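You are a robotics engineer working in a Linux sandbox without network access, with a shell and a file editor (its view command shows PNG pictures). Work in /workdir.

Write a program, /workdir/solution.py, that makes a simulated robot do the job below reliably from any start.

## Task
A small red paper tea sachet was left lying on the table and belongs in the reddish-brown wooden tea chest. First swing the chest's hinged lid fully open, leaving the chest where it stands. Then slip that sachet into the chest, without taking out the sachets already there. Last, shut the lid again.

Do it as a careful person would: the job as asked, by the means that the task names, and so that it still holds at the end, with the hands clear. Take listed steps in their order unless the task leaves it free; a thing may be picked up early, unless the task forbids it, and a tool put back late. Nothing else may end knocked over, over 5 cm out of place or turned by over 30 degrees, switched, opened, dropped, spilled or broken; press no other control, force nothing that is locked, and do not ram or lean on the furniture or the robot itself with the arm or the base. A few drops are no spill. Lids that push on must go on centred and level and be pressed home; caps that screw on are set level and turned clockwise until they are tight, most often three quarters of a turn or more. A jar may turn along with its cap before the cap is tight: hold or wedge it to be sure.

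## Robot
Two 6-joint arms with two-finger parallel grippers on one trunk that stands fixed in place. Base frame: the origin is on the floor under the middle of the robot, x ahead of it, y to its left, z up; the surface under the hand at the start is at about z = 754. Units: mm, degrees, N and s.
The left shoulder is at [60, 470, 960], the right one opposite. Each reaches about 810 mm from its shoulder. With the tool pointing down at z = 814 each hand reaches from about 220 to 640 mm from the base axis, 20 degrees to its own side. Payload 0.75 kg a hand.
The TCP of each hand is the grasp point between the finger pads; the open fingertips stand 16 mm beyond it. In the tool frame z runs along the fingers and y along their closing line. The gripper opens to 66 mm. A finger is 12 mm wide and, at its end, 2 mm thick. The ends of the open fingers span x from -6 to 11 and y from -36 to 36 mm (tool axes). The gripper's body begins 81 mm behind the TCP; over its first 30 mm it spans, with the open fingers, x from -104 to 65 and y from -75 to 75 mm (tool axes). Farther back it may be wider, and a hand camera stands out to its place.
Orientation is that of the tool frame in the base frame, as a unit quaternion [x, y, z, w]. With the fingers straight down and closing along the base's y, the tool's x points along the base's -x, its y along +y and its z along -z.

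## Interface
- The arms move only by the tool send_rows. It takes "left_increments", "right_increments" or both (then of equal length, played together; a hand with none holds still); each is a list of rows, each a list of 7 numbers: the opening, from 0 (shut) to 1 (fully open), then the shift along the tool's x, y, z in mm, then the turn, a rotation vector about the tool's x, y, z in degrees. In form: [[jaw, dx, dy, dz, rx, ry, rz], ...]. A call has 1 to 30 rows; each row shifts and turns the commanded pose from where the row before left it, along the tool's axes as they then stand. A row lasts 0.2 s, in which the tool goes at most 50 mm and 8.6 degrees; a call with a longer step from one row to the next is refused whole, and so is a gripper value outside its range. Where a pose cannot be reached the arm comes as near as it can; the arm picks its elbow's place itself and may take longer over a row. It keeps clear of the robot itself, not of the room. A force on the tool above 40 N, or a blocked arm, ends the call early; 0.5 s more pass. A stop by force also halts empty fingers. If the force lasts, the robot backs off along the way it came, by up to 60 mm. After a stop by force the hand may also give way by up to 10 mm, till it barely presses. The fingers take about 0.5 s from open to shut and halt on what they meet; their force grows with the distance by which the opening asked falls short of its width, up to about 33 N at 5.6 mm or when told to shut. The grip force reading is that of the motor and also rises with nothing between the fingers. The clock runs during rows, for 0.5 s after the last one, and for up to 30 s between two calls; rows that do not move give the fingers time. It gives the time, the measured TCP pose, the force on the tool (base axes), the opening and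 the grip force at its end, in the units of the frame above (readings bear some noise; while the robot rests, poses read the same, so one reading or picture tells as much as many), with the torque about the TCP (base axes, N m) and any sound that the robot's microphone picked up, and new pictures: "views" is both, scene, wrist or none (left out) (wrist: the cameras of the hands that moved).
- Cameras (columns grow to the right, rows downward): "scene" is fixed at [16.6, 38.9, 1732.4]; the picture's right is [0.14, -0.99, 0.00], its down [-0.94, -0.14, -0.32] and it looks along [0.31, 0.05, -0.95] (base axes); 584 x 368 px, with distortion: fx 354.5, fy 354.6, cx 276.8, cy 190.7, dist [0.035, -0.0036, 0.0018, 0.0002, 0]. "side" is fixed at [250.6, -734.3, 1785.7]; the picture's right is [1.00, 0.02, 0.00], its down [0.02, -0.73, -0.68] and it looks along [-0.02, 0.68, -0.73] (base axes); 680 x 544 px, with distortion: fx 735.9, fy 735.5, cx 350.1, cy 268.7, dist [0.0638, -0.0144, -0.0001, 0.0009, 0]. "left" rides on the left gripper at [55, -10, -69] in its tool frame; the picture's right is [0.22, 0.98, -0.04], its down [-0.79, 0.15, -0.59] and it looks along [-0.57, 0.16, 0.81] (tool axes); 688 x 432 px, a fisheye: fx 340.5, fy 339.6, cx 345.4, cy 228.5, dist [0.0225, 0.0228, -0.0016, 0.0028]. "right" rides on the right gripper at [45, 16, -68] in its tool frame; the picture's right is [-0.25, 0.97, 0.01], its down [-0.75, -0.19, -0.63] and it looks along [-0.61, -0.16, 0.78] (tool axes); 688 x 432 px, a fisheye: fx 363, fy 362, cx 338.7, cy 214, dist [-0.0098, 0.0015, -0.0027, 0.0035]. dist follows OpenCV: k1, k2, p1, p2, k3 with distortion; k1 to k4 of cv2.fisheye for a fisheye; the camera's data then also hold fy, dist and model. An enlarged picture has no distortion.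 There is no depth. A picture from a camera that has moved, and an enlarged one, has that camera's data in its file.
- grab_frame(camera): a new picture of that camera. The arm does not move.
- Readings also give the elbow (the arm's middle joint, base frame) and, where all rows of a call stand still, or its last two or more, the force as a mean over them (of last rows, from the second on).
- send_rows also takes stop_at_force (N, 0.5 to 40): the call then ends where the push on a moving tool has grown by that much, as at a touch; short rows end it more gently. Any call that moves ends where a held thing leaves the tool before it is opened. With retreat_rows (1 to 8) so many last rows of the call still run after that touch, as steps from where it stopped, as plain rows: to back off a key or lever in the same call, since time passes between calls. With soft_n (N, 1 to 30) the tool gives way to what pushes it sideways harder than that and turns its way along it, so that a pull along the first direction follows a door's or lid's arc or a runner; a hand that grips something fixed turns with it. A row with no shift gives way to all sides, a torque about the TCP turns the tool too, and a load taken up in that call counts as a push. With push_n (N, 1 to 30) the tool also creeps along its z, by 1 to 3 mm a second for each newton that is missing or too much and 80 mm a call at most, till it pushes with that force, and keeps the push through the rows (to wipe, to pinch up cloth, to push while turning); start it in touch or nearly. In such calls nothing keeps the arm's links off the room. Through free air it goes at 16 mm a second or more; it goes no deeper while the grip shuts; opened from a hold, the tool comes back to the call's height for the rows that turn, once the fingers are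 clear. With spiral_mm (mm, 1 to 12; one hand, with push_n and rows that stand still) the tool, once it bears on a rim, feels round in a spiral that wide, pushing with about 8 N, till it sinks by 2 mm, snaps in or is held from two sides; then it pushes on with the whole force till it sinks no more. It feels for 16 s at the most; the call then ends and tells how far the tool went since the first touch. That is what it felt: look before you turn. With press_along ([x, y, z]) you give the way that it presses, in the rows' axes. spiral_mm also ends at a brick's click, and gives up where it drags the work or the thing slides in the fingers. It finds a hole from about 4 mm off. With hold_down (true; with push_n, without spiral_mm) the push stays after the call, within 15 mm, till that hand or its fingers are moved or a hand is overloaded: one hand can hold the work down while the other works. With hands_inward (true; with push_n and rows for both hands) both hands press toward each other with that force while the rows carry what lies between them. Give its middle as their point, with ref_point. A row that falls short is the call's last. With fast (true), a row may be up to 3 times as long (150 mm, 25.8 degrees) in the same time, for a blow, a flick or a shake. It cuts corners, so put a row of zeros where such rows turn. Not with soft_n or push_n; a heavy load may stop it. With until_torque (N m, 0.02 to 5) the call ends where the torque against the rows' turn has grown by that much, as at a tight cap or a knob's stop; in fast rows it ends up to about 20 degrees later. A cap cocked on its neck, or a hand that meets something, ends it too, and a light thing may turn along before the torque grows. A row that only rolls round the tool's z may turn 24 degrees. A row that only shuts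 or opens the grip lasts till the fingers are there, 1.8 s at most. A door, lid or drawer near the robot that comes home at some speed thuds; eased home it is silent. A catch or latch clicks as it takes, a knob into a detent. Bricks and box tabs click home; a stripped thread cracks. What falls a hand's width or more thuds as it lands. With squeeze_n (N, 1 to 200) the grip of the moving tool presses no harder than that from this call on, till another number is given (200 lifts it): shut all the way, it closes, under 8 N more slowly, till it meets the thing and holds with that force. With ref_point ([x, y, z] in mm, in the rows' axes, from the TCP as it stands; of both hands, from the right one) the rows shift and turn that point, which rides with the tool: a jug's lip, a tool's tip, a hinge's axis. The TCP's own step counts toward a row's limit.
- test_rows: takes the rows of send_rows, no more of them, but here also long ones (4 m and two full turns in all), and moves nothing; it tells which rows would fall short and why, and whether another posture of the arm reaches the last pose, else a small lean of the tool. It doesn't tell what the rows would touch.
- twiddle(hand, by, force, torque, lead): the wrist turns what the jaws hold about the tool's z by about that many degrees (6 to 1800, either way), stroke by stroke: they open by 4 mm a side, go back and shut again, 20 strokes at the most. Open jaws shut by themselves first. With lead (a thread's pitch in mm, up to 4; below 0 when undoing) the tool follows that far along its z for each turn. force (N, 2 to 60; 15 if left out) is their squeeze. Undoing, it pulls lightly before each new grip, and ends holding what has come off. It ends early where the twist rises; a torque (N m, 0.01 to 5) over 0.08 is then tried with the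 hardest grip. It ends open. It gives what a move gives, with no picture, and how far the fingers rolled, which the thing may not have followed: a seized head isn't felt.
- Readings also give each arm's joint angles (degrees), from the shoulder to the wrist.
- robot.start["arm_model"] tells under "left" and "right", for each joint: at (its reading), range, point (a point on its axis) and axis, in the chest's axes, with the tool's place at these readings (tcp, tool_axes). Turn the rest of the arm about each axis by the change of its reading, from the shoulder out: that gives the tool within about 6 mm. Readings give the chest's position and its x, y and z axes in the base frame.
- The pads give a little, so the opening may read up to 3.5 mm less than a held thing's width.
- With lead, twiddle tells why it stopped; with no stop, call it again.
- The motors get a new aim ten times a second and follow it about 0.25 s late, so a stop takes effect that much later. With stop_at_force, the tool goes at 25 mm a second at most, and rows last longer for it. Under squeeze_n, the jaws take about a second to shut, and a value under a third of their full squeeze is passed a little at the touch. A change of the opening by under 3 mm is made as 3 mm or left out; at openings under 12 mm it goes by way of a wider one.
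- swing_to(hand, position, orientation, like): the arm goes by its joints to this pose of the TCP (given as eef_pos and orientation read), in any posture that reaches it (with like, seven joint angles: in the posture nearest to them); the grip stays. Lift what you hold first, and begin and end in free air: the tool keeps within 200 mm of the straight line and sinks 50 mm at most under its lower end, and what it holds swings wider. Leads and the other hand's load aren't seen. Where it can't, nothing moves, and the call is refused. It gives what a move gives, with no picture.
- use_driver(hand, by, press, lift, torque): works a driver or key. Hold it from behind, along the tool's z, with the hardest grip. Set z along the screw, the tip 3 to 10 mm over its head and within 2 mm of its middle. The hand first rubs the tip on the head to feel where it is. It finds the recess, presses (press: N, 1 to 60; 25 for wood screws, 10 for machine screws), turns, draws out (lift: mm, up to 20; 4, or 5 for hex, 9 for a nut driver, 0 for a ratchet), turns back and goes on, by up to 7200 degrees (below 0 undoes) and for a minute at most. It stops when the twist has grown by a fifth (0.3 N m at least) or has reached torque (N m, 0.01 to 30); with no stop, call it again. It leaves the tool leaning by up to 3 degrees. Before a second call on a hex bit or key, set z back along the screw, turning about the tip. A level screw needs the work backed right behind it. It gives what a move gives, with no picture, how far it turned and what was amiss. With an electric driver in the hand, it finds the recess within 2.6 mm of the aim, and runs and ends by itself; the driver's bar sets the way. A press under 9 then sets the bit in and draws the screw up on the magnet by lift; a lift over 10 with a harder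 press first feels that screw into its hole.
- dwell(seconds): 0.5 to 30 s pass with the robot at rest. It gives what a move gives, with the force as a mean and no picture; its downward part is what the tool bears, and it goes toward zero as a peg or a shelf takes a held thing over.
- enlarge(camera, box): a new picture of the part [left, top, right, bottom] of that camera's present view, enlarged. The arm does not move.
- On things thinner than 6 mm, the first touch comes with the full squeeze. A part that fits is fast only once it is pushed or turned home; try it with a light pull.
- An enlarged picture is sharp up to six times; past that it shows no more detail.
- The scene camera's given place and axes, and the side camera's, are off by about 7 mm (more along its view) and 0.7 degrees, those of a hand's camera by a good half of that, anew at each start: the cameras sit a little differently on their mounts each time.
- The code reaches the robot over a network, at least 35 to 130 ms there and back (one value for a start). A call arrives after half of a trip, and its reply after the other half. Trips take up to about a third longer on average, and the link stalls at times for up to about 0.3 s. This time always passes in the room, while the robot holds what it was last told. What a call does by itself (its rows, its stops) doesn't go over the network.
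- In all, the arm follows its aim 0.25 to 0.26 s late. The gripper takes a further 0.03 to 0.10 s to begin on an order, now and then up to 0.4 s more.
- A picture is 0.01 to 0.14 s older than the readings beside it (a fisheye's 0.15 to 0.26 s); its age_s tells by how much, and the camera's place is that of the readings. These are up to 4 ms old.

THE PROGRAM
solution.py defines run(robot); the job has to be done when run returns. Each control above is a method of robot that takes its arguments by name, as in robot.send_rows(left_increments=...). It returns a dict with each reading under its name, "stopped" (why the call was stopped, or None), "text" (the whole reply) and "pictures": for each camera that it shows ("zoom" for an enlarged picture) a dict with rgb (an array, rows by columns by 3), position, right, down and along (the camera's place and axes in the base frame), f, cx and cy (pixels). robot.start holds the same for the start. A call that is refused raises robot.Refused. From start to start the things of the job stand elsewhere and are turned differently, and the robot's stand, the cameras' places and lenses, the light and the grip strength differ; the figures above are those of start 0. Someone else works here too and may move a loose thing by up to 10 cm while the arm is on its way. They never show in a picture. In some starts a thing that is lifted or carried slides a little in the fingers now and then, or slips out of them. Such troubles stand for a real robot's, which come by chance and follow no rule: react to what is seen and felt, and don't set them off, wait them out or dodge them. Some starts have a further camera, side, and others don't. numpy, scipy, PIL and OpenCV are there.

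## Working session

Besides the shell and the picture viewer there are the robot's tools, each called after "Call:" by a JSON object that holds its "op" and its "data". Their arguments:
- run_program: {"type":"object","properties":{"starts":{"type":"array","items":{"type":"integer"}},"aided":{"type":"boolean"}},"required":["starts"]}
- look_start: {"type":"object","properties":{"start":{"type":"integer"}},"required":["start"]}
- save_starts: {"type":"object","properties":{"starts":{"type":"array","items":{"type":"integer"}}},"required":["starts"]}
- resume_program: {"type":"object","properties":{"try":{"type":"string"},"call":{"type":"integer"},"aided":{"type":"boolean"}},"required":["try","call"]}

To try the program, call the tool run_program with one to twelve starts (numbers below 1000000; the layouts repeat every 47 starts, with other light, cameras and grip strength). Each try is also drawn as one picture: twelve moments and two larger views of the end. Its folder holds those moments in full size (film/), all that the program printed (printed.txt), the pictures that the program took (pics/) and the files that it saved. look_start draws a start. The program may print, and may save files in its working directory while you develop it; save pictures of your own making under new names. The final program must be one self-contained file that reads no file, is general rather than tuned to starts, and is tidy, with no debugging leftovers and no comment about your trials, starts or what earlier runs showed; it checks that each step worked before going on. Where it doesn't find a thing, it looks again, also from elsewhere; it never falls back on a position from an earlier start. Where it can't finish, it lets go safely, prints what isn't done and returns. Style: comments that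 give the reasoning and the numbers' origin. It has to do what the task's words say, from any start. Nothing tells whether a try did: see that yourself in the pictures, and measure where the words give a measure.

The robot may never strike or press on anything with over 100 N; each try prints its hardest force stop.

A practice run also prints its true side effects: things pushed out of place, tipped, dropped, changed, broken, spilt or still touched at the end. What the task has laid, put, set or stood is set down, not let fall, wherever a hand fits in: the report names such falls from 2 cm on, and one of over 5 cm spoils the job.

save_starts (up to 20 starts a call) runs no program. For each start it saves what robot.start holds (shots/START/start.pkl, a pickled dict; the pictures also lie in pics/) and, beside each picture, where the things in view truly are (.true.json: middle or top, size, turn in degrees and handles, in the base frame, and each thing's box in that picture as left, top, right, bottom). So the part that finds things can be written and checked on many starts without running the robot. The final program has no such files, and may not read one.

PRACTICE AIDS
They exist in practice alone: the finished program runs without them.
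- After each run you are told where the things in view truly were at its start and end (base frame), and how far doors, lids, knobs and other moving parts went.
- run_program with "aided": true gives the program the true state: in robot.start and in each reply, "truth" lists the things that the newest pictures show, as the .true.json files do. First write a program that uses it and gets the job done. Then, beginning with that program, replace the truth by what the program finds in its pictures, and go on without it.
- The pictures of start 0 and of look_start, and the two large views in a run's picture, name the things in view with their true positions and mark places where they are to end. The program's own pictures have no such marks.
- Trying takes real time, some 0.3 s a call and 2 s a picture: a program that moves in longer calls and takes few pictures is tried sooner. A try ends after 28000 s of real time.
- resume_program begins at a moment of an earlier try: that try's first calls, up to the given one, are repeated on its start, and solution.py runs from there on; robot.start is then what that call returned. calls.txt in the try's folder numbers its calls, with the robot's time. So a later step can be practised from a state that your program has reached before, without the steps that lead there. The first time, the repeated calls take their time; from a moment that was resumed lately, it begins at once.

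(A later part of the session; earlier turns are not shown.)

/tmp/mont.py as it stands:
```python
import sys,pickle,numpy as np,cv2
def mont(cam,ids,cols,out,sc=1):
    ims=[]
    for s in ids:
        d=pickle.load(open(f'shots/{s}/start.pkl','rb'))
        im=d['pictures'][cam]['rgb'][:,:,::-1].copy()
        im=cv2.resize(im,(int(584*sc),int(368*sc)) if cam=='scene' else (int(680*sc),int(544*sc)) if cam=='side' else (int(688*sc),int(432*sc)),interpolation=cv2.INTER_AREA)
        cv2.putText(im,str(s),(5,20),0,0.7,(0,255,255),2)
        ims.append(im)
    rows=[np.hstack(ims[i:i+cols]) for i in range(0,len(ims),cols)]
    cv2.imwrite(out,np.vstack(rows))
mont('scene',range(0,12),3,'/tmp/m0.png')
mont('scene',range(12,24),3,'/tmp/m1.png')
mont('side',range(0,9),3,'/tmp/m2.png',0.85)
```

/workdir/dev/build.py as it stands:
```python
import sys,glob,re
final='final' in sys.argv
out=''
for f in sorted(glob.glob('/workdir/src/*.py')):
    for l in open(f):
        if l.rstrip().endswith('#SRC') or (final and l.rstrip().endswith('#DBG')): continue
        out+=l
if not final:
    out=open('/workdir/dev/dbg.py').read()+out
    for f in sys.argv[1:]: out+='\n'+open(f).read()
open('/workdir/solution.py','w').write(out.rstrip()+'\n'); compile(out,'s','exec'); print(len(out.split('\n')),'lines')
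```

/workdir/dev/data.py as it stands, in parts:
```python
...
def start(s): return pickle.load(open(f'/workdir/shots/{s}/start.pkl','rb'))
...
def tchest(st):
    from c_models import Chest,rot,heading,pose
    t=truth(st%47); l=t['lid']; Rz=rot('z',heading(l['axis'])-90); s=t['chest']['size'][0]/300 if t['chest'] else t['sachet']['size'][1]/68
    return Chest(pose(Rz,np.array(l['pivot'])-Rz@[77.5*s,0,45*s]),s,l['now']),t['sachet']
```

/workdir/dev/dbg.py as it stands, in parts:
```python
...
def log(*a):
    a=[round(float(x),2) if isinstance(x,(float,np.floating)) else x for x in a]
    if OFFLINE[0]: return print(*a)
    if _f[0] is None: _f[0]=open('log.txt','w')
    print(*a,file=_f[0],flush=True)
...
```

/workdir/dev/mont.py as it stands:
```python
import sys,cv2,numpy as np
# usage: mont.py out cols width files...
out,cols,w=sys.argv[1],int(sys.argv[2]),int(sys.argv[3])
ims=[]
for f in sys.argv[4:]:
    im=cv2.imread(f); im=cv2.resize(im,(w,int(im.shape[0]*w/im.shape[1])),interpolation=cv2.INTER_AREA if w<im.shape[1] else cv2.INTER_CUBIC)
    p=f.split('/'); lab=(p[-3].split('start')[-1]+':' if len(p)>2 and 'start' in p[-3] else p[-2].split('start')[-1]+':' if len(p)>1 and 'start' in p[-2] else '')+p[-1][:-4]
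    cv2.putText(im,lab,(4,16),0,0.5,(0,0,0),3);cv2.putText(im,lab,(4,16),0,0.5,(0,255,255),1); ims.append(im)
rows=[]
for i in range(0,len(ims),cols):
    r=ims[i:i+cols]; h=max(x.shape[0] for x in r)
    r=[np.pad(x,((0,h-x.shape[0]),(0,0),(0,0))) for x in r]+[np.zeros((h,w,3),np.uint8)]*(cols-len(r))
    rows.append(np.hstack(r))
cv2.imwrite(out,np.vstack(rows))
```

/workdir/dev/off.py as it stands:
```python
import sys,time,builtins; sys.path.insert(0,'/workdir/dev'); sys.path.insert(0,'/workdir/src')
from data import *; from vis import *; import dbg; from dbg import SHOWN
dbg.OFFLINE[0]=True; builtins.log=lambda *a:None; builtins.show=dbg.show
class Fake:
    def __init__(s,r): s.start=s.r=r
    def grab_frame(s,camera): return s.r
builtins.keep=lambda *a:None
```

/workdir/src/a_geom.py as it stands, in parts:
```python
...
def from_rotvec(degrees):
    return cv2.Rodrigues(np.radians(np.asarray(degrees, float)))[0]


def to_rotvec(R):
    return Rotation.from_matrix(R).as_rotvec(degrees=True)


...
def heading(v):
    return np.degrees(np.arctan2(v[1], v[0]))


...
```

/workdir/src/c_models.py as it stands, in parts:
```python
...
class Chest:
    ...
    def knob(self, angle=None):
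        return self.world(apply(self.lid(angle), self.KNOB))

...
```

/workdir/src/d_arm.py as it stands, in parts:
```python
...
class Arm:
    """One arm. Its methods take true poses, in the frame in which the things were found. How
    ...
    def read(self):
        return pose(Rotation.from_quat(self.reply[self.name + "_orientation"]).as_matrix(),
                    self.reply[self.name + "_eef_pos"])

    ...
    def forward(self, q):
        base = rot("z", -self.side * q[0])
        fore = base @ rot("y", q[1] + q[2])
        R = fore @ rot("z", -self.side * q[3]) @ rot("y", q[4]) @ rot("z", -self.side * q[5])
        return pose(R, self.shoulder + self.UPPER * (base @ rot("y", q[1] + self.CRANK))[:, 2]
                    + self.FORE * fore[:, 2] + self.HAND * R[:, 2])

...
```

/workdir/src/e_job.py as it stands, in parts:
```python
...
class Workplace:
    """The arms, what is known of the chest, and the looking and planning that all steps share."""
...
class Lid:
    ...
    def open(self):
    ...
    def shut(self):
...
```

```bash
cd /workdir && python3 dev/build.py && cat > dev/sm <<'E'
#!/usr/bin/env python3
import sys,glob,re
for d in sorted(glob.glob('/workdir/runs/%03d_start%s'%(int(sys.argv[1]),sys.argv[2] if sys.argv[2:] else '*')),key=lambda d:int(d.split('start')[1])):
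    o=[];T='';sh=[];ss=[];cam=[];t=''
    for l in open(d+'/log.txt'):
        l=re.sub(r'\[ +','[',re.sub(' +',' ',l.strip())); w=l.split()
        if not w: continue
        if w[0]=='survey': o.append('<%.0f>'%float(w[1]))
        elif w[0]=='chest': o.append('%s%.0f'%(w[1][:2].upper(),float(w[-2]))+('(%s)'%w[-1] if float(w[-1])<.7 else ''))
        elif w[0]=='sachet' and (float(w[-1])<.85 or w[1]!='scene'): o.append('sa:%s(%s)'%(w[1],w[-1]))
        elif w[:2]==['knob','miss']: o.append('k')
        elif w[0]=='gripped': o.append('g%.0f'%float(w[1]))
        elif w[0]=='SETBACK': o.append('!!'+l[8:70]+'!!')
        elif w[0]=='STOP': m=re.search(r'row \d+: [^;]*; short by [0-9.]+',l); o.append('STOP('+(m.group(0) if m else l[5:60])+')')
        elif w[0]=='HELD': o.append('H%.0f'%(100*float(w[-2])))
        elif w[0]=='slid': o.append('slid')
        elif w[:2]==['plan','pick']: o.append('pick:%s%.0f'%(w[2][0],float(w[3])))
        elif w[0]=='astride': o.append('a%.1f'%float(w[2]))
        elif w[0]=='lowest': o.append('low%.0f'%float(w[1]))
        elif w[0]=='stowed':
            v=sorted(map(float,re.findall(r'[\d.]+',l)))
            if v[-1]: o.append('in%.0f/%.0f'%(v[-1],v[-2]))
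        elif w[0]=='TRUTH': T=l[18:]
        elif w[:2]==['sight','chest']: sh.append(float(w[-1]))
        elif w[:2]==['sight','sachet']: ss.append(float(w[-1]))
        elif w[0]=='camera': cam.append(w[1][0]+w[-1][1:])
        elif w[0]=='move': t=w[2]
    print(d.split('start')[1]+':',*o,'| sh',min(sh+[1]),min(ss+[1]),*cam[:4],'t',t.split('.')[0],T)
E
```

```text
1401 lines
```

Call:
{"op": "run_program", "data": {"starts": [0,7,11,21,33,42], "aided": true}}

```text
start 0: the program ran to its end; ended at 222 s after 197 calls; force stops 0; side effects: none; picture: runs/019_start0/film.png
truly, at the start (base frame, mm): tea chest lid middle [423.0, 84.0, 840.0], turned to 16.2 degrees (shut 0.0, open 92.0); tea sachet middle [226.0, -60.0, 757.0], turned 127.0 degrees; tea sachet middle [370.0, 186.0, 788.0], turned -92.0 degrees; tea sachet middle [368.0, 118.0, 788.0], turned -92.0 degrees; tea sachet middle [365.0, 53.0, 788.0], turned -92.0 degrees; tea chest middle [414.0, 84.0, 775.0], turned -92.0 degrees; napkin middle [272.0, -309.0, 755.0], its own corners [[326.0, -217.0, 755.0], [325.0, -218.0, 756.0], [307.0, -406.0, 756.0], [309.0, -406.0, 755.0]], 52% lying open; fork middle [383.0, -312.0, 761.0], turned -92.0 degrees
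truly, at the end (base frame, mm): tea chest lid middle [416.0, 84.0, 821.0], turned to -0.0 degrees (shut 0.0, open 92.0); tea sachet middle [374.0, -17.0, 780.0], turned 88.0 degrees; napkin middle [272.0, -309.0, 755.0], its own corners [[326.0, -217.0, 755.0], [325.0, -218.0, 756.0], [307.0, -406.0, 756.0], [309.0, -406.0, 755.0]], 52% lying open; fork middle [383.0, -312.0, 761.0], turned -92.0 degrees; tea sachet middle [372.0, 186.0, 788.0], turned -92.0 degrees; bread plate middle [532.0, -366.0, 765.0], turned 130.0 degrees
truly, parts that move: tea chest lid turns from 0 (shut) to 92 (open) degrees: 16.2 at the start, -0 to 92 on the way, -0 at the end
Done: the sachet is in the chest and the lid is shut.

start 7: the program ran to its end; ended at 231 s after 209 calls; force stops 0; side effects: none; picture: runs/019_start7/film.png
truly, at the start (base frame, mm): tea chest lid middle [385.0, 22.0, 817.0], turned to 7.6 degrees (shut 0.0, open 92.0); tea sachet middle [224.0, 3.0, 742.0], turned -172.0 degrees; tea chest middle [382.0, 22.0, 761.0], turned -96.0 degrees; bread plate middle [454.0, -339.0, 751.0], turned 84.0 degrees; fork middle [309.0, -364.0, 746.0], turned -73.0 degrees; napkin middle [197.0, -342.0, 741.0], its own corners [[255.0, -253.0, 741.0], [255.0, -254.0, 742.0], [228.0, -440.0, 742.0], [230.0, -440.0, 741.0]], 52% lying open
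truly, at the end (base frame, mm): tea chest lid middle [384.0, 19.0, 808.0], turned to -0.0 degrees (shut 0.0, open 92.0); tea sachet middle [341.0, -85.0, 766.0], turned -92.0 degrees; fork middle [309.0, -364.0, 746.0], turned -73.0 degrees; napkin middle [197.0, -342.0, 741.0], its own corners [[255.0, -253.0, 741.0], [255.0, -254.0, 742.0], [228.0, -440.0, 742.0], [230.0, -440.0, 741.0]], 52% lying open; bread plate middle [454.0, -339.0, 751.0], turned 84.0 degrees
truly, parts that move: tea chest lid turns from 0 (shut) to 92 (open) degrees: 7.6 at the start, -0 to 92 on the way, -0 at the end
Done: the sachet is in the chest and the lid is shut.

start 11: the program ran to its end; ended at 257 s after 233 calls; force stops 0; side effects: none; picture: runs/019_start11/film.png
truly, at the start (base frame, mm): tea chest lid middle [461.0, 272.0, 828.0], turned to -0.0 degrees (shut 0.0, open 92.0); tea sachet middle [225.0, 56.0, 754.0], turned 177.0 degrees; tea chest middle [462.0, 272.0, 776.0], turned -85.0 degrees; fork middle [390.0, -271.0, 758.0], turned -121.0 degrees
truly, at the end (base frame, mm): tea chest lid middle [468.0, 263.0, 828.0], turned to -0.0 degrees (shut 0.0, open 92.0); tea sachet middle [429.0, 145.0, 781.0], turned -88.0 degrees; napkin middle [271.0, -264.0, 753.0], its own corners [[315.0, -167.0, 752.0], [315.0, -168.0, 754.0], [316.0, -357.0, 753.0], [318.0, -357.0, 752.0]], 52% lying open; fork middle [390.0, -271.0, 758.0], turned -121.0 degrees; tea chest middle [468.0, 263.0, 776.0], turned -88.0 degrees
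truly, parts that move: tea chest lid turns from 0 (shut) to 92 (open) degrees: -0 at the start, -0 to 92 on the way, -0 at the end
Setback while trying to shut the lid: the hand camera does not show the chest where it was
Done: the sachet is in the chest and the lid is shut.

start 21: the program ran to its end; ended at 104 s after 85 calls; force stops 0; side effects: none; picture: runs/019_start21/film.png
truly, at the start (base frame, mm): tea chest lid middle [589.0, 38.0, 851.0], turned to 15.1 degrees (shut 0.0, open 92.0); tea sachet middle [398.0, -81.0, 760.0], turned -139.0 degrees; tea sachet middle [485.0, 112.0, 795.0], turned -65.0 degrees; tea sachet middle [517.0, 44.0, 795.0], turned -65.0 degrees; tea sachet middle [548.0, -22.0, 795.0], turned -65.0 degrees; tea chest middle [580.0, 34.0, 781.0], turned -65.0 degrees
truly, at the end (base frame, mm): tea chest lid middle [589.0, 38.0, 851.0], turned to 15.1 degrees (shut 0.0, open 92.0); tea sachet middle [398.0, -81.0, 760.0], turned -139.0 degrees; napkin middle [412.0, -439.0, 758.0], its own corners [[450.0, -340.0, 758.0], [450.0, -341.0, 759.0], [463.0, -529.0, 759.0], [465.0, -529.0, 758.0]], 52% lying open
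truly, parts that move: tea chest lid turns from 0 (shut) to 92 (open) degrees: 15.1 at the start, 15.1 to 15.1 on the way, 15.1 at the end
Setback while trying to open the lid: the arm fell short
Setback while trying to open the lid: the arm fell short
Setback while trying to open the lid: the arm fell short
Setback while trying to open the lid: the arm fell short
Setback while trying to open the lid: the arm fell short
Setback while trying to open the lid: the arm fell short
Not done: open the lid; put the sachet into the chest; shut the lid

start 33: the program ran to its end; ended at 249 s after 210 calls; force stops 0; side effects: none; picture: runs/019_start33/film.png
truly, at the start (base frame, mm): tea chest lid middle [430.0, 111.0, 840.0], turned to 7.4 degrees (shut 0.0, open 92.0); tea sachet middle [294.0, 33.0, 757.0], turned -6.0 degrees; tea sachet middle [372.0, 73.0, 793.0], turned -90.0 degrees; tea sachet middle [371.0, 225.0, 793.0], turned -90.0 degrees; tea sachet middle [372.0, 148.0, 793.0], turned -90.0 degrees; tea chest middle [426.0, 111.0, 778.0], turned -90.0 degrees; napkin middle [278.0, -265.0, 755.0], its own corners [[330.0, -173.0, 755.0], [329.0, -173.0, 756.0], [315.0, -362.0, 756.0], [317.0, -361.0, 755.0]], 52% lying open; fork middle [395.0, -235.0, 761.0], turned -84.0 degrees
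truly, at the end (base frame, mm): tea chest lid middle [422.0, 109.0, 830.0], turned to -0.0 degrees (shut 0.0, open 92.0); tea sachet middle [380.0, -8.0, 783.0], turned 90.0 degrees; napkin middle [278.0, -265.0, 755.0], its own corners [[330.0, -173.0, 755.0], [329.0, -173.0, 756.0], [315.0, -362.0, 756.0], [317.0, -361.0, 755.0]], 52% lying open; fork middle [395.0, -235.0, 761.0], turned -84.0 degrees
truly, parts that move: tea chest lid turns from 0 (shut) to 92 (open) degrees: 7.4 at the start, -0 to 92 on the way, -0 at the end
Done: the sachet is in the chest and the lid is shut.

start 42: the program ran to its end; ended at 217 s after 207 calls; force stops 0; side effects: none; picture: runs/019_start42/film.png
truly, at the start (base frame, mm): tea chest lid middle [517.0, 32.0, 821.0], turned to -0.0 degrees (shut 0.0, open 92.0); tea sachet middle [220.0, -12.0, 756.0], turned 151.0 degrees; napkin middle [299.0, -312.0, 754.0], its own corners [[352.0, -219.0, 754.0], [351.0, -220.0, 755.0], [335.0, -408.0, 755.0], [337.0, -408.0, 754.0]], 52% lying open; fork middle [419.0, -316.0, 760.0], turned -128.0 degrees; tea chest middle [517.0, 32.0, 775.0], turned -97.0 degrees
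truly, at the end (base frame, mm): tea chest lid middle [523.0, 32.0, 821.0], turned to -0.0 degrees (shut 0.0, open 92.0); tea sachet middle [475.0, -69.0, 779.0], turned 85.0 degrees; napkin middle [299.0, -312.0, 754.0], its own corners [[352.0, -219.0, 754.0], [351.0, -220.0, 755.0], [335.0, -408.0, 755.0], [337.0, -408.0, 754.0]], 52% lying open; fork middle [419.0, -316.0, 760.0], turned -128.0 degrees; bread plate middle [547.0, -371.0, 764.0], turned 141.0 degrees
truly, parts that move: tea chest lid turns from 0 (shut) to 92 (open) degrees: -0 at the start, -0 to 92 on the way, -0 at the end
Done: the sachet is in the chest and the lid is shut.
```

```bash
cd /workdir && dev/sm 19
```

```text
0: SC18 <16> k g13 <47> <76> <92> SC93 SC93 sa:scene(0.42) sa:scene(0.45) pick:r4 slid sa:scene(0.42) sa:scene(0.45) pick:r15 a-0.9 H89 H87 H93 H89 low8 SC93 in20/2 SC93 <92> k g13 <43> <0> SC2 | sh 0.67 0.86 l.85 r.8 r.83 t 217 [2. 0. 0. -0.6] lid -0.0 sachet [374.0, -17.0, 780.0] 88.0 35 56.0
7: SC0 <7> k g13 <47> <75> <92> SC92 SC92 pick:r-21 slid pick:l5 slid pick:l13 a0.7 H83 H78 H60 H36 low12 SC92 in36/2 SC92 <92> k g13 <46> <0> SC0 | sh 0.61 0.84 l.83 r.82 t 227 [2. 1. 0. 4.] lid -0.0 sachet [341.0, -85.0, 766.0] -92.0 34 57.0
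11: SC0 <0> k g13 <45> <79> <92> SC92 SC92 pick:l-21 slid pick:l12 a2.4 H71 H80 H70 H75 low19 SC92 in24/3 SC92 <92> !!the hand camera does not show the chest where it was!! SC93 <92> k g11 <42> <0> SC0 | sh 0.35 0.79 l.85 r.82 t 253 [6. -13. 0. -2.3] lid -0.0 sachet [429.0, 145.0, 781.0] -88.0 34 64.0
21: SC16 <15> STOP(row 14: joint 6 at its end (1 is at the shoulder); short by 6.0) !!the arm fell short!! SC19 <15> STOP(row 14: joint 6 at its end (1 is at the shoulder); short by 6.0) !!the arm fell short!! SC17 <15> STOP(row 13: joint 6 at its end (1 is at the shoulder); short by 7.0) !!the arm fell short!! SC16 <15> STOP(row 14: joint 6 at its end (1 is at the shoulder); short by 5.0) !!the arm fell short!! SC16 <15> STOP(row 14: joint 6 at its end (1 is at the shoulder); short by 4.0) !!the arm fell short!! SC16 <15> STOP(row 14: joint 6 at its end (1 is at the shoulder); short by 4.0) !!the arm fell short!! SC17 | sh 0.8 1 l.82 t 99 [0. 0. 0. 0.] lid 15.1 sachet [398.0, -81.0, 760.0] -139.0 0 62.0
33: SC9 <7> k g13 <47> <76> <92> SC93 SC93 pick:l-10 slid pick:r1 slid pick:r11 a2.4 H73 H55 H65 H68 low17 SC93 in21/2 SC93 <92> k g13 <45> <0> SC0 | sh 0.67 0.83 l.82 r.8 t 245 [-3. -2. 0. 0.] lid -0.0 sachet [380.0, -8.0, 783.0] 90.0 35 63.0
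42: SC8 <0> k g11 <46> <74> <90> <92> SC92 SC92 pick:r-19 slid pick:r12 a-0.2 H78 H65 H68 H54 low9 SC92 in29/1 SC92 <92> k k g11 <44> <0> SC8 | sh 0.62 0.82 l.83 r.73 r.77 r.82 t 213 [7. 3. 0. 2.3] lid -0.0 sachet [475.0, -69.0, 779.0] 85.0 34 57.0
```

```bash
cd /workdir && grep -vE "TRUTH|fit[0-9]" runs/019_start21/log.txt | sed -n 5,14p | cut -c1-330; echo; grep -vE "fit[0-9]" runs/019_start11/log.txt | sed -n '/^ slid/,$p' | sed 's/  */ /g' | sed 's/ F \[.*op/ op/' | cut -c1-150 | head -90
```

```text
chest scene [569.   30.2 750. ] 25.82 1.03 16.14 0.8
  swing l 8.8 [ 395.5   47.3 1040. ] [-2.   3.9 -8.8] [ 56.  26.  61. -12.  79.  37.] None
  move l 10.2 [406.7  30.8 941.8] err [ 0.4  0.  -2. ] [-0.6  0.3  0.4] F [4.0, -4.1, 6.3] op 66.0 q [ 56.  32.  68. -14.  64.  41.]
  camera left [ 5.5 -0.2 -1.   0.2  0.1  0.2] 0.82
  sight chest [-10.1  -1.6  -9.6] [-0.5  0.8 -0.3] angle 15.06 share 0.84
 survey 15.06 [-10.1  -1.6  -9.6]
plan turn_by_knob left -7.3 (-60, 20)
STOP None ['clock: 16.6', 'left hand out of reach, approached as far as the arm can: row 14 (row 14: joint 6 at its end (1 is at the shoulder); short by 6.0 mm and 6.0 degrees)', "left joints allow a turn about the tool's z of: [350.0, 0.0]"]
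SETBACK the arm fell short
  move l 18.0 [402.1  53.3 947.5] err [-0.5  0.2 -1.7] [-0.  -0.2  0.1] F [8.9, -12.2, -6.1] op 44.9 q [ 57.  16. 107. -74.  20. 167.]

 slid
 TRUTH chest moved [-2. -5. 0. 0.6] lid 91.4 sachet [277.0, 56.0, 754.0] 176.0 0 64.0
 move l 98.8 [ 269.1 73.6 1040. ] err [-0.5 1.2 -0.2] [-0.1 -0. -0.1] op 23.7 q [ 64. 21. 65. -6. 93. -122.]
 swing l 101.2 [ 282.7 432.5 1080.5] [ 3.8 -1.1 -4.7] [ 7. -20. 108. 3. 98. 1.] None
sachet scene [263.9 72. 752.5] -93.86 w 62.49 62.87 0.91
plan pick left 11.66 (0, 0, 1)
 swing l 103.8 [ 273.5 67.5 1040.5] [ 1.2 1.9 -5.7] [ 59. 29. 54. 7. 109. -40.] None
 move l 105.8 [271.2 67.9 871.8] err [ 2.1 3.5 -2.3] [-0.4 0.5 -0.2] op 66.0 q [ 59. 37. 72. 6. 83. -43.]
 sight sachet [-6. -3.8 2.3] [5. 2.2 1.6] share 0.92
 move l 108.5 [271.2 67.9 793.8] err [ 0.3 2.6 -3.5] [-0.1 0.4 0.3] op 66.0 q [ 59. 42. 81. 4. 65. -42.]
 sight sachet [ 4.6 1.6 -0.4] [ 0.8 0.2 -1.5] share 0.87
 move l 111.1 [271.2 67.9 767.8] err [3. 3.2 3. ] [-0.2 0.4 -0.5] op 64.8 q [ 60. 43. 82. 4. 62. -42.]
 move l 113.9 [250.9 69.3 765.3] err [ 2. -0.6 1.9] [-0.5 -0.2 0.4] op 66.0 q [ 66. 39. 90. -6. 51. -31.]
 move l 115.3 [250. 55.3 763.8] err [4.6 3.2 3.9] [-0.2 0.3 -1.3] op 65.7 q [ 66. 41. 87. -6. 54. -29.]
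 astride -1.03 2.38
 grip 116.9 0 {'squeeze_n': 8} 61.2 7.1
 move l 118.1 [254.4 54.8 785.5] err [ 0.5 -0.3 0.9] [-0.1 0.1 -0.2] op 60.9 q [ 66. 39. 86. -6. 56. -29.]
 HELD [ 7.6 0. 15.3] [-0.1 -0.5 0.2] 0.71 60.9
 TRUTH chest moved [-2. -5. 0. 0.6] lid 91.4 sachet [268.0, 53.0, 774.0] 178.0 0 64.0
plan put_in left 30.32 (58, False, 0)
 move l 125.2 [331.2 154.2 907.8] err [-0.3 -0.1 2. ] [ 0.1 -0.1 -0. ] op 60.9 q [ 59. 16. 101. -25. 59. 71.]
 HELD [ 9.4 0.4 14.5] [ 0.6 -1.9 0.1] 0.8 60.9
 TRUTH chest moved [-2. -5. 0. 0.6] lid 91.4 sachet [336.0, 147.0, 889.0] -83.0 18 64.0
 sight chest [ 2. 5.2 -7.7] [-3.2 8.6 -1.1] angle 92.16 share 0.74
 move l 130.3 [425.7 162.6 879.1] err [-2.5 1.3 -2.3] [-0.1 0.4 -0. ] op 60.9 q [ 60. 28. 109. -87. 54. 124.]
 HELD [10.9 0.4 13.7] [-1.4 -1.8 -0.9] 0.7 60.9
 TRUTH chest moved [-2. -5. 0. 0.6] lid 91.4
 sight chest [ 3.7 18.5 -3.6] [-5.3 -1.1 0.1] angle 91.75 share 0.76
 move l 136.1 [428.9 162.5 814.9] err [ 0.4 -0.8 -0.7] [ 0.1 0.3 -0.2] op 60.9 q [ 59. 35. 108. -95. 46. 133.]
 placed [ 0.4 -0.8 -0.7]
 HELD [ 7.6 0.2 15.2] [0.7 3.8 0.8] 0.75 60.9
 TRUTH chest moved [-2. -5. 0. 0.6] lid 91.4
 lowest 19.02
 grip 138.7 66.0 {} 66.0 0.0
 move l 140.1 [409.4 160.1 829. ] err [-0.2 2. -2.9] [-0.3 0.2 0.3] op 66.0 q [ 61. 32. 111. -92. 47. 131.]
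 move l 141.5 [385.2 160.4 903.9] err [-0.8 0.9 -2.1] [-0.2 0.1 -0. ] op 66.0 q [ 64. 20. 112. -80. 50. 117.]
 move l 142.9 [ 384.4 161.2 1040. ] err [-1.6 -3.1 -0.8] [0.3 0. 0.1] op 66.0 q [ 65. 7. 101. -63. 58. 89.]
 swing l 145.0 [ 278.5 411.1 1089.9] [ 3.5 -0.1 -4.1] [ 12. -27. 111. 4. 92. 6.] None
chest scene [444.8 279. 750. ] 4.98 1.05 92.15 0.8
 TRUTH chest moved [-2. -5. 0. 0.6] lid 91.4 sachet [439.0, 148.0, 785.0] -85.0 44 64.0
 slots [261.4 261.7 251.9 244.3 55.7 46. 38.7 38.8]
 stowed [24. 0. 0. 0. 3. 1. 0. 0.]
chest scene [444.7 279. 750. ] 4.95 1.05 92.09 0.8
 TRUTH chest moved [-2. -5. 0. 0.6] lid 91.4 sachet [439.0, 148.0, 785.0] -85.0 44 64.0
 swing l 150.6 [ 294.4 226.2 1049.9] [-0.1 1.7 -0.2] [ 57. -15. 111. -20. 69. 59.] None
 move l 151.4 [ 285.7 265.2 1028.7] err [-0. 0.9 1.1] [ 0. -0.1 0.2] op 66.0 q [ 57. -15. 113. -21. 66. 60.]
 sight chest [ -1.4 -20.2 8.2] [6.6 2.4 0.9] angle 93.83 share 0.77
 survey 92.0 [-10.1 18.8 -1.7]
 TRUTH chest moved [-2. -5. 0. 0.6] lid 91.4 sachet [439.0, 148.0, 785.0] -85.0 44 64.0
plan hold_chest right 10.07 (-45, 12, 70, 55)
 swing r 156.4 [ 386.6 17.9 1035. ] [-1.6 -3.5 -9.1] [ 48. 18. 87. 44. 35. -58.] None
 move r 158.4 [398.6 79.6 893. ] err [ 0.8 -0.7 -3.3] [ 0.1 0.1 -0. ] op 44.7 q [ 51. 39. 82. 68. 23. -83.]
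 sight chest [-1.2 1.3 -0.7] [ 0.1 -0. -0.1] angle 92.56 share 0.7
plan hold_chest right 10.19 (-45, 12, 70, 55)
 move r 161.7 [411.3 127. 833.5] err [-1.9 -1.3 -3.1] [ 0.1 0.4 -0.4] op 44.7 q [ 54. 53. 66. 63. 22. -78.]
 sight chest [ 5.6 -0.5 -0.3] [-0.7 -0.4 -0.4] angle 93.04 share 0.6
 grip 165.6 0 {'squeeze_n': 20} 0.0 21.1
 move r 167.2 [410.3 123.2 795.8] err [ 1.6 4.6 15.3] [ 0.1 -1.3 -0.4] op 0.0 q [ 54. 55. 67. 74. 19. -88.]
 held [ 1.6 4.6 15.3] [3.5, 2.8, 12.4]
 TRUTH chest moved [-2. -5. 0. 0.6] lid 91.4 sachet [435.0, 148.0, 784.0] -85.0 41 64.0
plan turn_by_knob left 16.38 (0, 75)
 move l 170.0 [491. 283. 990.9] err [ 0.7 -2. 0.5] [ 0.2 0.4 -0.1] op 45.0 q [ 43. 13. 122. -115. 56. 134.]
 sight chest [ -1.4 -10.2 -8.1] [-0.7 2.2 2.2] angle 90.62 share 0.62
 move l 172.7 [515.7 285.1 983.6] err [ 0.2 -1.5 -0. ] [-0. 0.2 0.1] op 45.0 q [ 39. 16. 120. -122. 56. 140.]
 sight chest [-9.4 -1.3 -1.7] [-0.8 2.1 -0.1] angle 91.86 share 0.6
 move l 175.7 [543.5 287.6 976.7] err [ 1.1 -0.9 -2.2] [0.3 0.2 0.2] op 45.0 q [ 34. 21. 115. -129. 54. 143.]
 sight chest [ 2.9 -1.3 4.1] [-2.2 1.3 -1. ] angle 88.39 share 0.35
 move r 180.1 [383.5 23.4 983.2] err [-0.8 0. -5.6] [ 0.1 0.6 -0.2] op 0.0 q [ 49. 21. 94. 58. 26. -74.]
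 move r 181.1 [ 382.8 23.4 1040. ] err [ 0.1 -2. -2.9] [ 0. 0.6 -0.1] op 0.0 q [ 49. 17. 88. 43. 33. -57.]
 swing r 183.1 [ 268.5 -457.2 1076. ] [ 4. 1.6 -4. ] [ 2. -26. 113. 2. 96. -0.] None
 let go
 TRUTH chest moved [ 3. -10. 0. -1.1] lid 92.0 sachet [429.0, 146.0, 781.0] -87.0 35 64.0
SETBACK the hand camera does not show the chest where it was
 move l 184.6 [ 477.9 281.1 1007.6] err [ 0.8 0.7 -1.9] [0.1 0.2 0.1] op 45.0 q [ 42. 10. 125. -121. 58. 138.]
 move l 185.6 [ 478.7 281.8 1040. ] err [-0.2 -1.5 0. ] [0.5 0.3 0.2] op 45.0 q [ 42. 5. 123. -117. 54. 131.]
 swing l 188.7 [ 291. 442.7 1091.5] [ 1. 0. -7.9] [ 9. -30. 114. -2. 86. 5.] None
chest scene [450.6 277.2 750. ] 3.23 1.05 92.51 0.8
 TRUTH chest moved [ 3. -10. 0. -1.1] lid 91.9 sachet [429.0, 146.0, 781.0] -87.0 35 64.0
 swing l 192.3 [ 306.6 262.7 1051.5] [-0.7 1.6 -0.6] [ 56. -19. 116. -28. 69. 63.] None
 move l 193.1 [ 291.5 268.2 1028.3] err [-0.1 -0.1 0.3] [0.1 0. 0.3] op 66.0 q [ 56. -18. 118. -29. 66. 64.]
 sight chest [-1.7 14.1 1.9] [ 1. -5.4 -1.6] angle 93.59 share 0.76
 survey 92.0 [-16.8 19.6 -9.6]
 TRUTH chest moved [ 3. -10. 0. -1.1] lid 91.9 sachet [429.0, 146.0, 781.0] -87.0 35 64.0
plan hold_chest right 11.58 (-45, 12, 70, 55)
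 swing r 198.2 [ 374.7 19.2 1036. ] [-1.1 -3.5 -8.5] [ 51. 17. 89. 39. 32. -51.] None
 move r 200.2 [398.6 79.5 892.9] err [-0. -0.8 -1.1] [-0.1 -0. -0.1] op 45.0 q [ 53. 37. 84. 67. 19. -80.]
 sight chest [-13. 1.4 0.8] [0.7 0.8 0.3] angle 91.95 share 0.71
plan hold_chest right 10.14 (-45, 12, 70, 55)
 move r 203.7 [412.8 126.5 833.5] err [-2.9 -1.3 -4.1] [ 0.3 0.1 -0.3] op 45.0 q [ 54. 53. 67. 65. 20. -78.]
 sight chest [ 7.4 0.5 -0.9] [-0.8 -0.5 -0.4] angle 93.67 share 0.66
```

```bash
cd /workdir/dev && cat > t_roles.py <<'E'
import t_plan; from t_plan import *
R=[]; builtins.log=lambda *a: a[0]=='plan' and R.append(a[3])
for st in map(int,sys.argv[1:]):
  out=[]
  for swap in (0,1):
    p=Workplace(Fake(start(st))); p.chest,ts=tchest(st); p.chest.T[2,3]=750; t_plan.bad=[]; R.clear()
    L=Lid(p); t_plan.nxt=[p.chest.angle,45,75,92,92,45,0]
    Lid.choose_arms=lambda s:None
    L.arm,L.helper=p.arms[::-1] if swap else p.arms
    park=lambda:[a.park() for a in p.arms]
    for a in p.arms: a.T=a.read()
    park(); L.open(); park(); L.shut(); park()
    w=p.chest.knob(0)-L.arm.shoulder
    out+=['|%4.0f %3.0f:'%(heading(w)-p.chest.yaw,np.hypot(*w[:2]))]+['%3.0f'%R[i] for i in (0,1,3,6,7)]+['b%d'%min([b[2] for b in t_plan.bad]) if t_plan.bad else '']
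  print('%2d'%st,*out)
E
python3 t_roles.py $(seq 0 23) > /tmp/a 2>&1 & python3 t_roles.py $(seq 24 46) > /tmp/b 2>&1; wait; cat /tmp/a /tmp/b | sed 's/  */ /g'
```

```text
 0 | -53 470: 41 18 23 27 32 | 66 618: 8 34 18 19 20 
 1 | -47 394: 28 15 32 17 33 | 59 748: -47 23 -8 -33 -19 b-48
 2 | -58 528: 27 26 18 24 22 | 50 626: 5 32 12 7 16 
 3 | -44 511: 33 14 15 28 31 | 52 734: -41 17 -13 -37 -20 b-42
 4 | -53 412: 38 12 19 24 38 | 51 753: -54 22 -32 -52 -37 b-55
 5 | -75 494: 35 24 20 30 34 | 42 603: 16 16 12 5 17 
 6 | -51 493: 38 23 19 31 18 | 55 673: -18 34 7 -6 8 b-18
 7 | -56 500: 35 21 20 29 16 | 70 554: 14 35 17 18 15 
 8 | -22 365: 14 1 16 12 14 | 68 865: -105 15 -49 -79 -65 b-106
 9 | -58 618: 3 15 10 15 19 | 35 674: -10 25 -17 -26 -12 b-26
10 | -55 549: 20 28 18 20 14 | 53 614: 8 32 10 11 17 
11 | -38 369: 22 10 29 15 26 | 63 796: -74 16 -30 -59 -44 b-75
12 | -37 597: 22 22 7 6 12 | 58 678: -17 20 9 -8 4 b-18
13 | -37 587: 18 20 7 12 14 | 66 614: 5 22 18 21 19 b-4
14 | -61 508: 35 23 19 28 31 | 53 608: 9 31 9 9 16 
15 | -53 513: 35 25 23 27 27 | 57 629: -0 36 12 14 18 
16 | -92 491: 27 7 24 22 32 | 15 671: -1 15 -35 -33 -18 b-33
17 | -34 410: 19 15 25 25 24 b-3 | 68 766: -57 16 -2 -31 -18 b-57
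18 | -61 499: 36 26 20 29 33 | 53 620: 4 30 13 13 17 
19 | -56 578: 12 14 13 20 19 | 41 672: -14 30 -11 -24 -6 b-24
20 | -48 464: 33 18 20 26 31 | 60 681: -15 33 13 -6 6 b-16
21 | -72 645: -3 14 17 12 15 b-14 | 22 638: 11 22 -16 -20 -2 b-20
22 | -57 526: 29 15 21 24 24 | 43 693: -22 33 -11 -26 -11 b-26
23 | -58 458: 39 20 20 30 30 | 52 684: -19 28 4 -15 -1 b-20
24 | -60 441: 39 11 15 28 37 | 43 734: -43 22 -31 -47 -32 b-47
25 | -11 499: 26 18 17 12 14 | 83 765: -59 17 7 -31 -19 b-59
26 | -19 507: 16 18 17 12 19 | 76 750: -49 18 14 -27 -6 b-49
27 | -96 465: 31 18 18 23 23 | 31 581: 24 -5 7 10 17 b-5
28 | -42 360: 27 14 26 25 28 | 66 764: -56 20 -5 -33 -20 b-56
29 | -48 397: 28 17 32 17 33 | 63 722: -34 23 3 -16 -3 b-35
30 | -38 547: 26 17 16 21 18 | 72 596: 7 26 19 16 18 
31 | -69 531: 24 27 17 23 23 | 46 585: 16 24 11 18 15 
32 | -40 406: 23 10 31 14 28 | 60 777: -61 18 -19 -45 -31 b-61
33 | -53 450: 38 19 20 28 32 | 65 641: -6 31 15 11 15 
34 | -37 345: 20 4 24 23 25 | 61 830: -89 13 -48 -75 -61 b-90
35 | -44 461: 29 13 14 25 28 | 55 752: -53 16 -22 -45 -30 b-53
36 | -41 365: 28 6 26 24 27 | 59 807: -77 15 -38 -63 -49 b-77
37 | -49 550: 22 24 19 20 14 | 58 614: 5 17 16 17 18 
38 | -70 478: 37 20 15 33 19 | 43 642: 2 18 7 -4 5 b-4
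39 | -40 544: 27 7 17 22 14 | 49 777: -62 27 -39 -58 -43 b-63
40 | -54 495: 39 24 16 30 33 | 54 661: -15 36 8 -5 7 b-16
41 | -44 390: 31 11 31 17 30 | 59 774: -62 14 -23 -49 -35 b-62
42 | -42 568: 16 21 14 15 16 | 61 633: -0 26 11 16 22 b-10
43 | -62 609: 2 15 16 18 17 | 33 667: -6 24 -18 -26 -11 b-26
44 | -46 416: 28 13 26 19 33 | 58 748: -48 27 -11 -35 -21 b-48
45 | -50 483: 35 9 18 30 18 | 46 758: -57 34 -41 -58 -43 b-58
46 | -42 560: 16 21 12 14 15 | 64 615: -2 28 17 21 17 
```

```bash
cd /workdir && f1=$(grep -B1 "share 0.35" runs/019_start11/log.txt | grep -o "fit[0-9]*"); f2=$(grep -B2 "HELD.* 0.36" runs/019_start7/log.txt | grep -o "fit[0-9]*"|head -1); f3=$(grep -B2 "HELD.* 0.55" runs/019_start33/log.txt | grep -o "fit[0-9]*"|head -1); f4=$(grep -B2 "HELD.* 0.54" runs/019_start42/log.txt | grep -o "fit[0-9]*"|head -1); python3 dev/mont.py /tmp/m.png 2 688 runs/019_start11/${f1}_* runs/019_start7/${f2}_* runs/019_start33/${f3}_* runs/019_start42/${f4}_*; dev/lg 19 "HELD|lowest|astride" 90
```

```text
== start0
 astride -0.01 -0.91
 HELD [17.1 -0.6 24.3] [-0.1 0. -0.1] 0.89 52.8
 HELD [17.2 -0.6 23.5] [0.5 1.3 0.6] 0.87 52.8
 HELD [17.6 -0.3 24.1] [ 0.5 -1.7 0.3] 0.93 52.8
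 HELD [17.6 -0.5 24.7] [ 0.2 -2.9 -0.1] 0.89 52.8
 lowest 8.01
== start11
 astride -1.03 2.38
 HELD [ 7.6 0. 15.3] [-0.1 -0.5 0.2] 0.71 60.9
 HELD [ 9.4 0.4 14.5] [ 0.6 -1.9 0.1] 0.8 60.9
 HELD [10.9 0.4 13.7] [-1.4 -1.8 -0.9] 0.7 60.9
 HELD [ 7.6 0.2 15.2] [0.7 3.8 0.8] 0.75 60.9
 lowest 19.02
== start21
== start33
 astride -2.04 2.38
 HELD [13.7 -1.2 18.1] [ 0.5 -6.4 0. ] 0.73 60.5
 HELD [14.2 -1. 16.3] [-3.9 2.1 -5.1] 0.55 60.5
 HELD [15.4 3.5 11.8] [2.1 9.7 0.9] 0.65 60.5
 HELD [ 6.3 -1. 19. ] [2. 5.5 1.7] 0.68 60.5
 lowest 16.67
== start42
 astride 3.73 -0.22
 HELD [16.6 -2.3 21.8] [-1.3 -5.9 -3.3] 0.78 54.3
 HELD [16.7 -1.5 22.4] [-3.5 -0.5 -0. ] 0.65 53.9
 HELD [17.4 -1.6 22.2] [ 1.3 -1.5 1.8] 0.68 53.9
 HELD [17.1 -1.6 22.2] [-1.9 0.9 -2. ] 0.54 53.9
 lowest 8.71
== start7
 astride -1.43 0.68
 HELD [16.1 -0.3 14.4] [ 0.2 -3.4 -1.9] 0.83 55.0
 HELD [14.7 -0.2 14.4] [-0.3 1.8 0. ] 0.78 55.0
 HELD [13.8 -0. 14.7] [-0.2 2.5 -0.3] 0.6 55.0
 HELD [13.9 -0. 15.5] [ 0.2 -1.4 0.2] 0.36 54.8
 lowest 11.8
```

View /tmp/m.png

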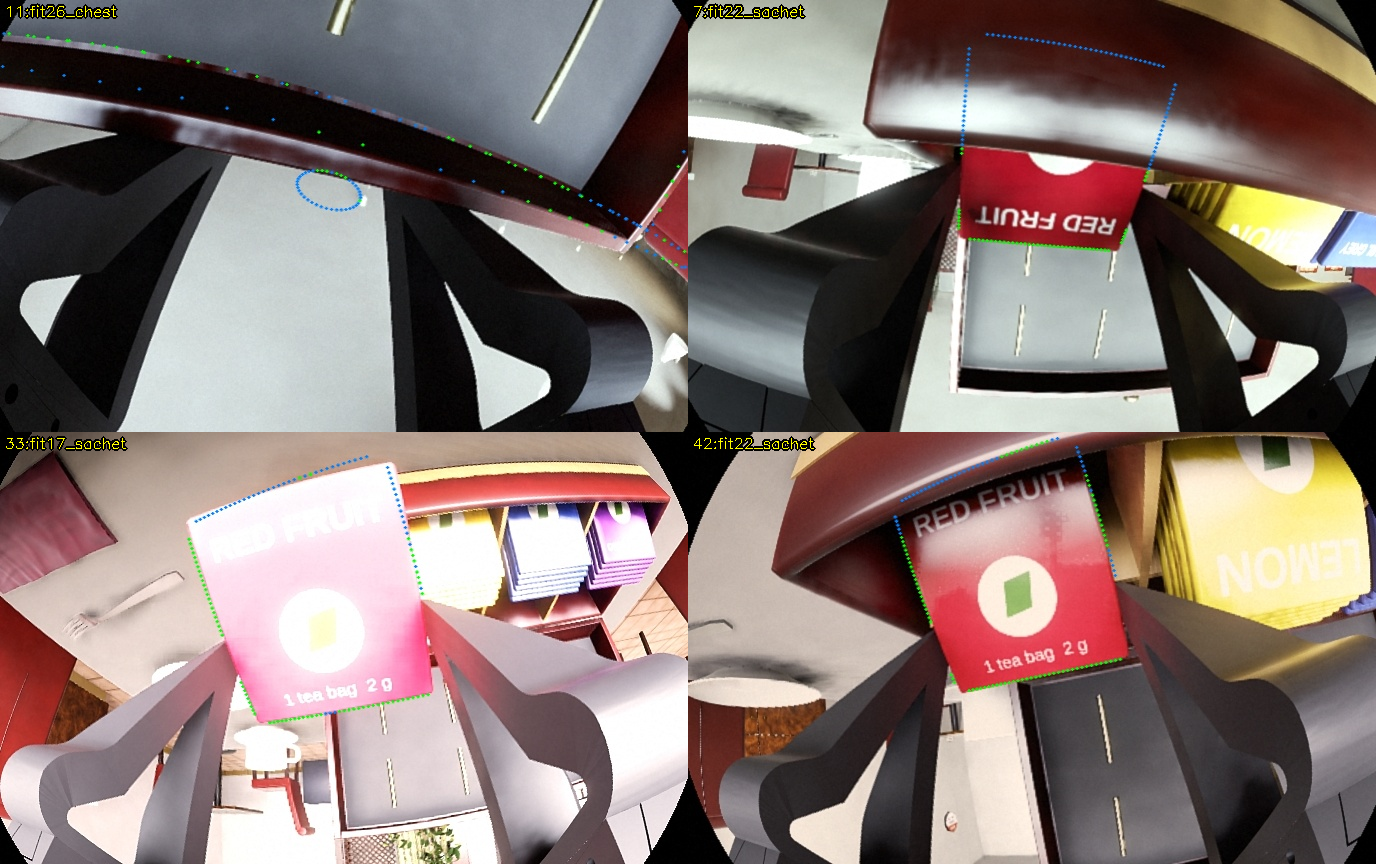

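```bash
cd /workdir/dev && cat > t_jo.py <<'E'
from off import *; from d_arm import *; import re
def nums(s): return np.array([float(x) for x in re.findall(r'-?\d+\.?\d*',s)])
def parse(f):
    st={a:[np.zeros(3),np.eye(3)] for a in 'lr'}; out=[]; a=None; first=True; C=None; where=''
    for l in open(f):
        w=l.split()
        if w[0]=='move': a=w[1]; q=nums(l.split(' q ')[1])
        if w[0]=='plan': where=w[1]
        if w[0]=='chest' and float(w[-1])>.62:
            c=nums(l)[:3]; where='survey'
            if C is not None:
                for s in st.values(): s[0]=s[0]+np.clip(c-C,-10,10)
            C=c
        if w[:2]==['plan','push_open']: keep=list(st['l'])
        if w[0]=='to': st['l']=list(keep)
        if w[0]=='sight':
            v=nums(l)
            if v[-1]<(.5 if w[1]=='chest' else .6): continue
            st[a]=[st[a][0]+v[:3],st[a][1]@from_rotvec(v[3:6])]
            if first: st['r'][0]=st[a][0]; first=False
            out.append((a,q,st[a][0],to_rotvec(st[a][1]),w[1],where,v[:6]))
    return out
def jac(arm,q):
    T=arm.forward(q); return np.column_stack([np.r_[(U:=arm.forward(q+d))[:3,3]-T[:3,3],to_rotvec(T[:3,:3].T@U[:3,:3])] for d in np.eye(6)*.1])*10
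if __name__=='__main__':
  for s in sys.argv[2:]:
    o=parse(f'../runs/{int(sys.argv[1]):03d}_start{s}/log.txt'); arm=Arm(Fake(start(0)),'left')
    o=[x for x in o if x[0]=='l']; W=np.array([1/3]*3+[1.]*3)
    A=[np.c_[jac(arm,x[1]),np.eye(6)[:,:3]] for x in o]; b=[np.r_[x[2],x[3]] for x in o]
    use=[i for i,x in enumerate(o) if x[4]=='chest']
    x=np.linalg.lstsq(np.vstack([A[i]*W[:,None] for i in use]+[np.diag([1/3]*6+[1/20]*3)]),np.r_[np.concatenate([b[i]*W for i in use]),np.zeros(9)],rcond=None)[0]
    print(s,x)
    for y,AA,bb in zip(o,A,b): print('%-7s'%y[5][:7],y[4][0],*['%4d'%k for k in y[1]],'|',*['%3.0f'%k for k in bb[:3]],*['%4.1f'%k for k in bb[3:]],'|',*['%3.0f'%k for k in (bb-AA@x)[:3]],*['%4.1f'%k for k in (bb-AA@x)[3:]])
E
python3 t_jo.py 19 11 7 | sed 's/  */ /g'
```

```text
11 [-0.2 -1.1 3.6 4.2 -1.1 4.9 2.8 12.9 10.5]
survey c 50 -12 128 -20 54 65 | -19 16 -8 1.2 4.2 -7.0 | -1 -3 -2 0.7 0.1 -0.2
turn_by c 52 3 134 -53 37 92 | -15 27 -8 -1.0 3.8 -8.0 | 3 -2 -3 -0.3 -0.3 -0.8
turn_by c 51 8 133 -60 31 97 | -13 28 -6 -1.2 3.4 -8.2 | 5 -1 -3 -0.5 -0.7 -0.7
turn_by c 49 13 132 -66 28 103 | -12 29 -6 -1.3 3.2 -8.3 | 6 -1 -4 -0.4 -0.8 -0.6
turn_by c 53 -9 125 -24 52 62 | -15 25 -8 1.6 4.4 -6.5 | 2 4 -2 0.9 0.3 0.3
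push_op c 54 -7 123 -26 55 65 | -13 26 -3 1.3 6.3 -6.2 | 4 4 4 0.7 2.1 0.4
push_op c 56 -14 113 -23 71 60 | -11 24 -3 2.3 7.0 -4.6 | 4 7 6 1.3 2.7 0.9
slide s 66 25 92 8 65 -123 | -26 15 -0 -3.1 1.0 -6.0 | -13 -6 -4 -2.2 4.9 1.2
slide s 67 35 92 -1 57 -119 | -13 17 -1 -2.4 -5.3 -6.3 | 1 -7 -5 -1.9 -1.5 1.0
pick s 59 37 72 6 83 -43 | -19 14 2 2.6 -3.3 -4.5 | -4 -3 -3 -1.4 -1.5 1.3
pick s 59 42 81 4 65 -42 | -14 15 1 3.5 -3.1 -6.0 | 1 -4 -4 -0.3 -1.6 1.0
put_in c 59 16 101 -25 59 71 | -12 20 -6 0.7 5.6 -6.9 | 4 -2 -2 0.6 1.3 -0.6
put_in c 60 28 109 -87 54 124 | -8 39 -10 -4.6 4.9 -6.5 | 3 5 -2 -2.5 0.2 -1.1
survey c 57 -15 113 -21 66 60 | -10 19 -2 2.2 6.9 -6.0 | 4 2 7 1.2 2.6 -0.1
turn_by c 43 13 122 -115 56 134 | -11 9 -10 1.7 9.1 -3.7 | -1 -23 3 3.7 4.1 1.6
turn_by c 39 16 120 -122 56 140 | -21 7 -12 1.0 11.2 -3.7 | -10 -24 1 3.2 6.3 1.8
survey c 56 -18 118 -29 66 64 | -17 20 -10 1.6 5.8 -5.5 | -2 2 1 0.8 1.4 0.2
turn_by c 40 9 116 -100 42 115 | -14 37 -14 -2.0 2.2 -6.4 | -2 11 -1 -1.2 -2.7 -0.0
turn_by c 38 12 110 -96 35 109 | -18 37 -12 -1.0 3.4 -7.0 | -6 13 1 -0.7 -1.3 0.0
turn_by c 36 17 106 -100 35 111 | -15 37 -12 -2.6 2.6 -7.3 | -2 13 0 -2.3 -2.1 -0.3
turn_by c 54 -13 110 -18 68 54 | -20 14 -10 2.1 4.4 -6.3 | -6 -2 -2 0.7 0.3 -0.4
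push_sh c 52 -8 123 -26 54 62 | -20 19 -11 1.3 4.3 -7.5 | -3 -2 -4 0.5 0.2 -0.9
7 [ 1.5 1.3 -1.2 -1.2 -0.6 -0.4 12.5 12.8 16.2]
survey c 73 21 90 -21 64 76 | 6 -0 10 0.4 -2.0 1.8 | -0 -2 -4 -0.3 -0.8 -0.6
turn_by c 74 26 96 -33 53 89 | 7 -2 12 0.9 -1.1 2.0 | 1 -2 -1 -0.3 -0.1 -0.5
turn_by c 73 30 96 -36 49 92 | 7 -3 12 1.0 -1.0 2.0 | 2 -3 -0 -0.3 -0.1 -0.6
turn_by c 71 33 95 -38 47 92 | 7 -4 12 0.9 -0.8 2.0 | 2 -4 -0 -0.4 0.0 -0.6
turn_by c 74 21 91 -20 63 79 | 8 -2 12 0.6 -0.9 2.6 | 1 -4 -1 -0.2 0.2 0.2
push_op c 74 21 91 -20 62 79 | 8 -1 13 0.9 -0.5 2.8 | 2 -2 0 0.1 0.6 0.4
push_op c 75 16 84 -19 74 76 | 12 -1 18 0.5 0.3 2.3 | 5 -2 4 -0.2 1.5 0.1
slide s 63 40 72 14 76 -119 | 8 3 6 0.8 -1.2 2.2 | 1 -2 -3 0.2 -2.5 0.1
slide s 66 43 78 14 65 -118 | 4 4 8 0.7 -0.4 2.5 | -2 -2 -1 0.2 -1.6 0.2
slide s 53 14 111 -1 55 27 | 4 1 8 -1.9 -2.1 2.5 | -8 -2 -4 -1.2 -1.1 -0.1
slide s 52 24 115 4 43 22 | 5 1 9 -1.6 -2.1 3.0 | -7 -2 -3 -0.9 -1.4 0.2
pick s 55 9 120 -11 50 -17 | 6 1 9 -1.7 -0.8 2.5 | -7 -1 -5 -0.7 -0.3 -0.2
pick s 54 19 124 -14 34 -14 | 5 -0 10 -1.3 -0.8 2.8 | -6 -2 -3 -0.6 -0.3 -0.1
put_in c 77 42 64 -24 67 82 | -0 1 7 -0.1 -3.3 1.6 | -3 -2 -5 -1.0 -2.2 -0.7
put_in c 76 50 62 -57 61 96 | -2 -1 15 1.6 -1.0 1.6 | -3 -0 3 -0.2 -0.0 -0.5
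survey c 74 18 83 -19 75 75 | 10 2 16 0.5 0.1 1.8 | 2 1 3 -0.2 1.4 -0.4
turn_by c 70 34 92 -92 61 125 | 0 0 13 3.4 0.3 1.6 | -2 5 1 0.8 0.7 0.1
turn_by c 66 38 85 -91 60 120 | -1 -4 12 2.2 0.1 1.3 | -4 0 0 -0.3 0.7 -0.3
turn_by c 63 40 83 -93 57 120 | -2 -4 12 2.1 -0.2 1.4 | -4 1 0 -0.4 0.3 -0.2
turn_by c 75 17 83 -20 76 75 | 13 4 16 1.0 -0.1 3.0 | 6 2 3 0.3 1.2 0.8
push_sh c 76 22 90 -22 63 83 | 1 13 11 2.0 -1.7 5.4 | -5 11 -2 1.1 -0.6 2.9
```

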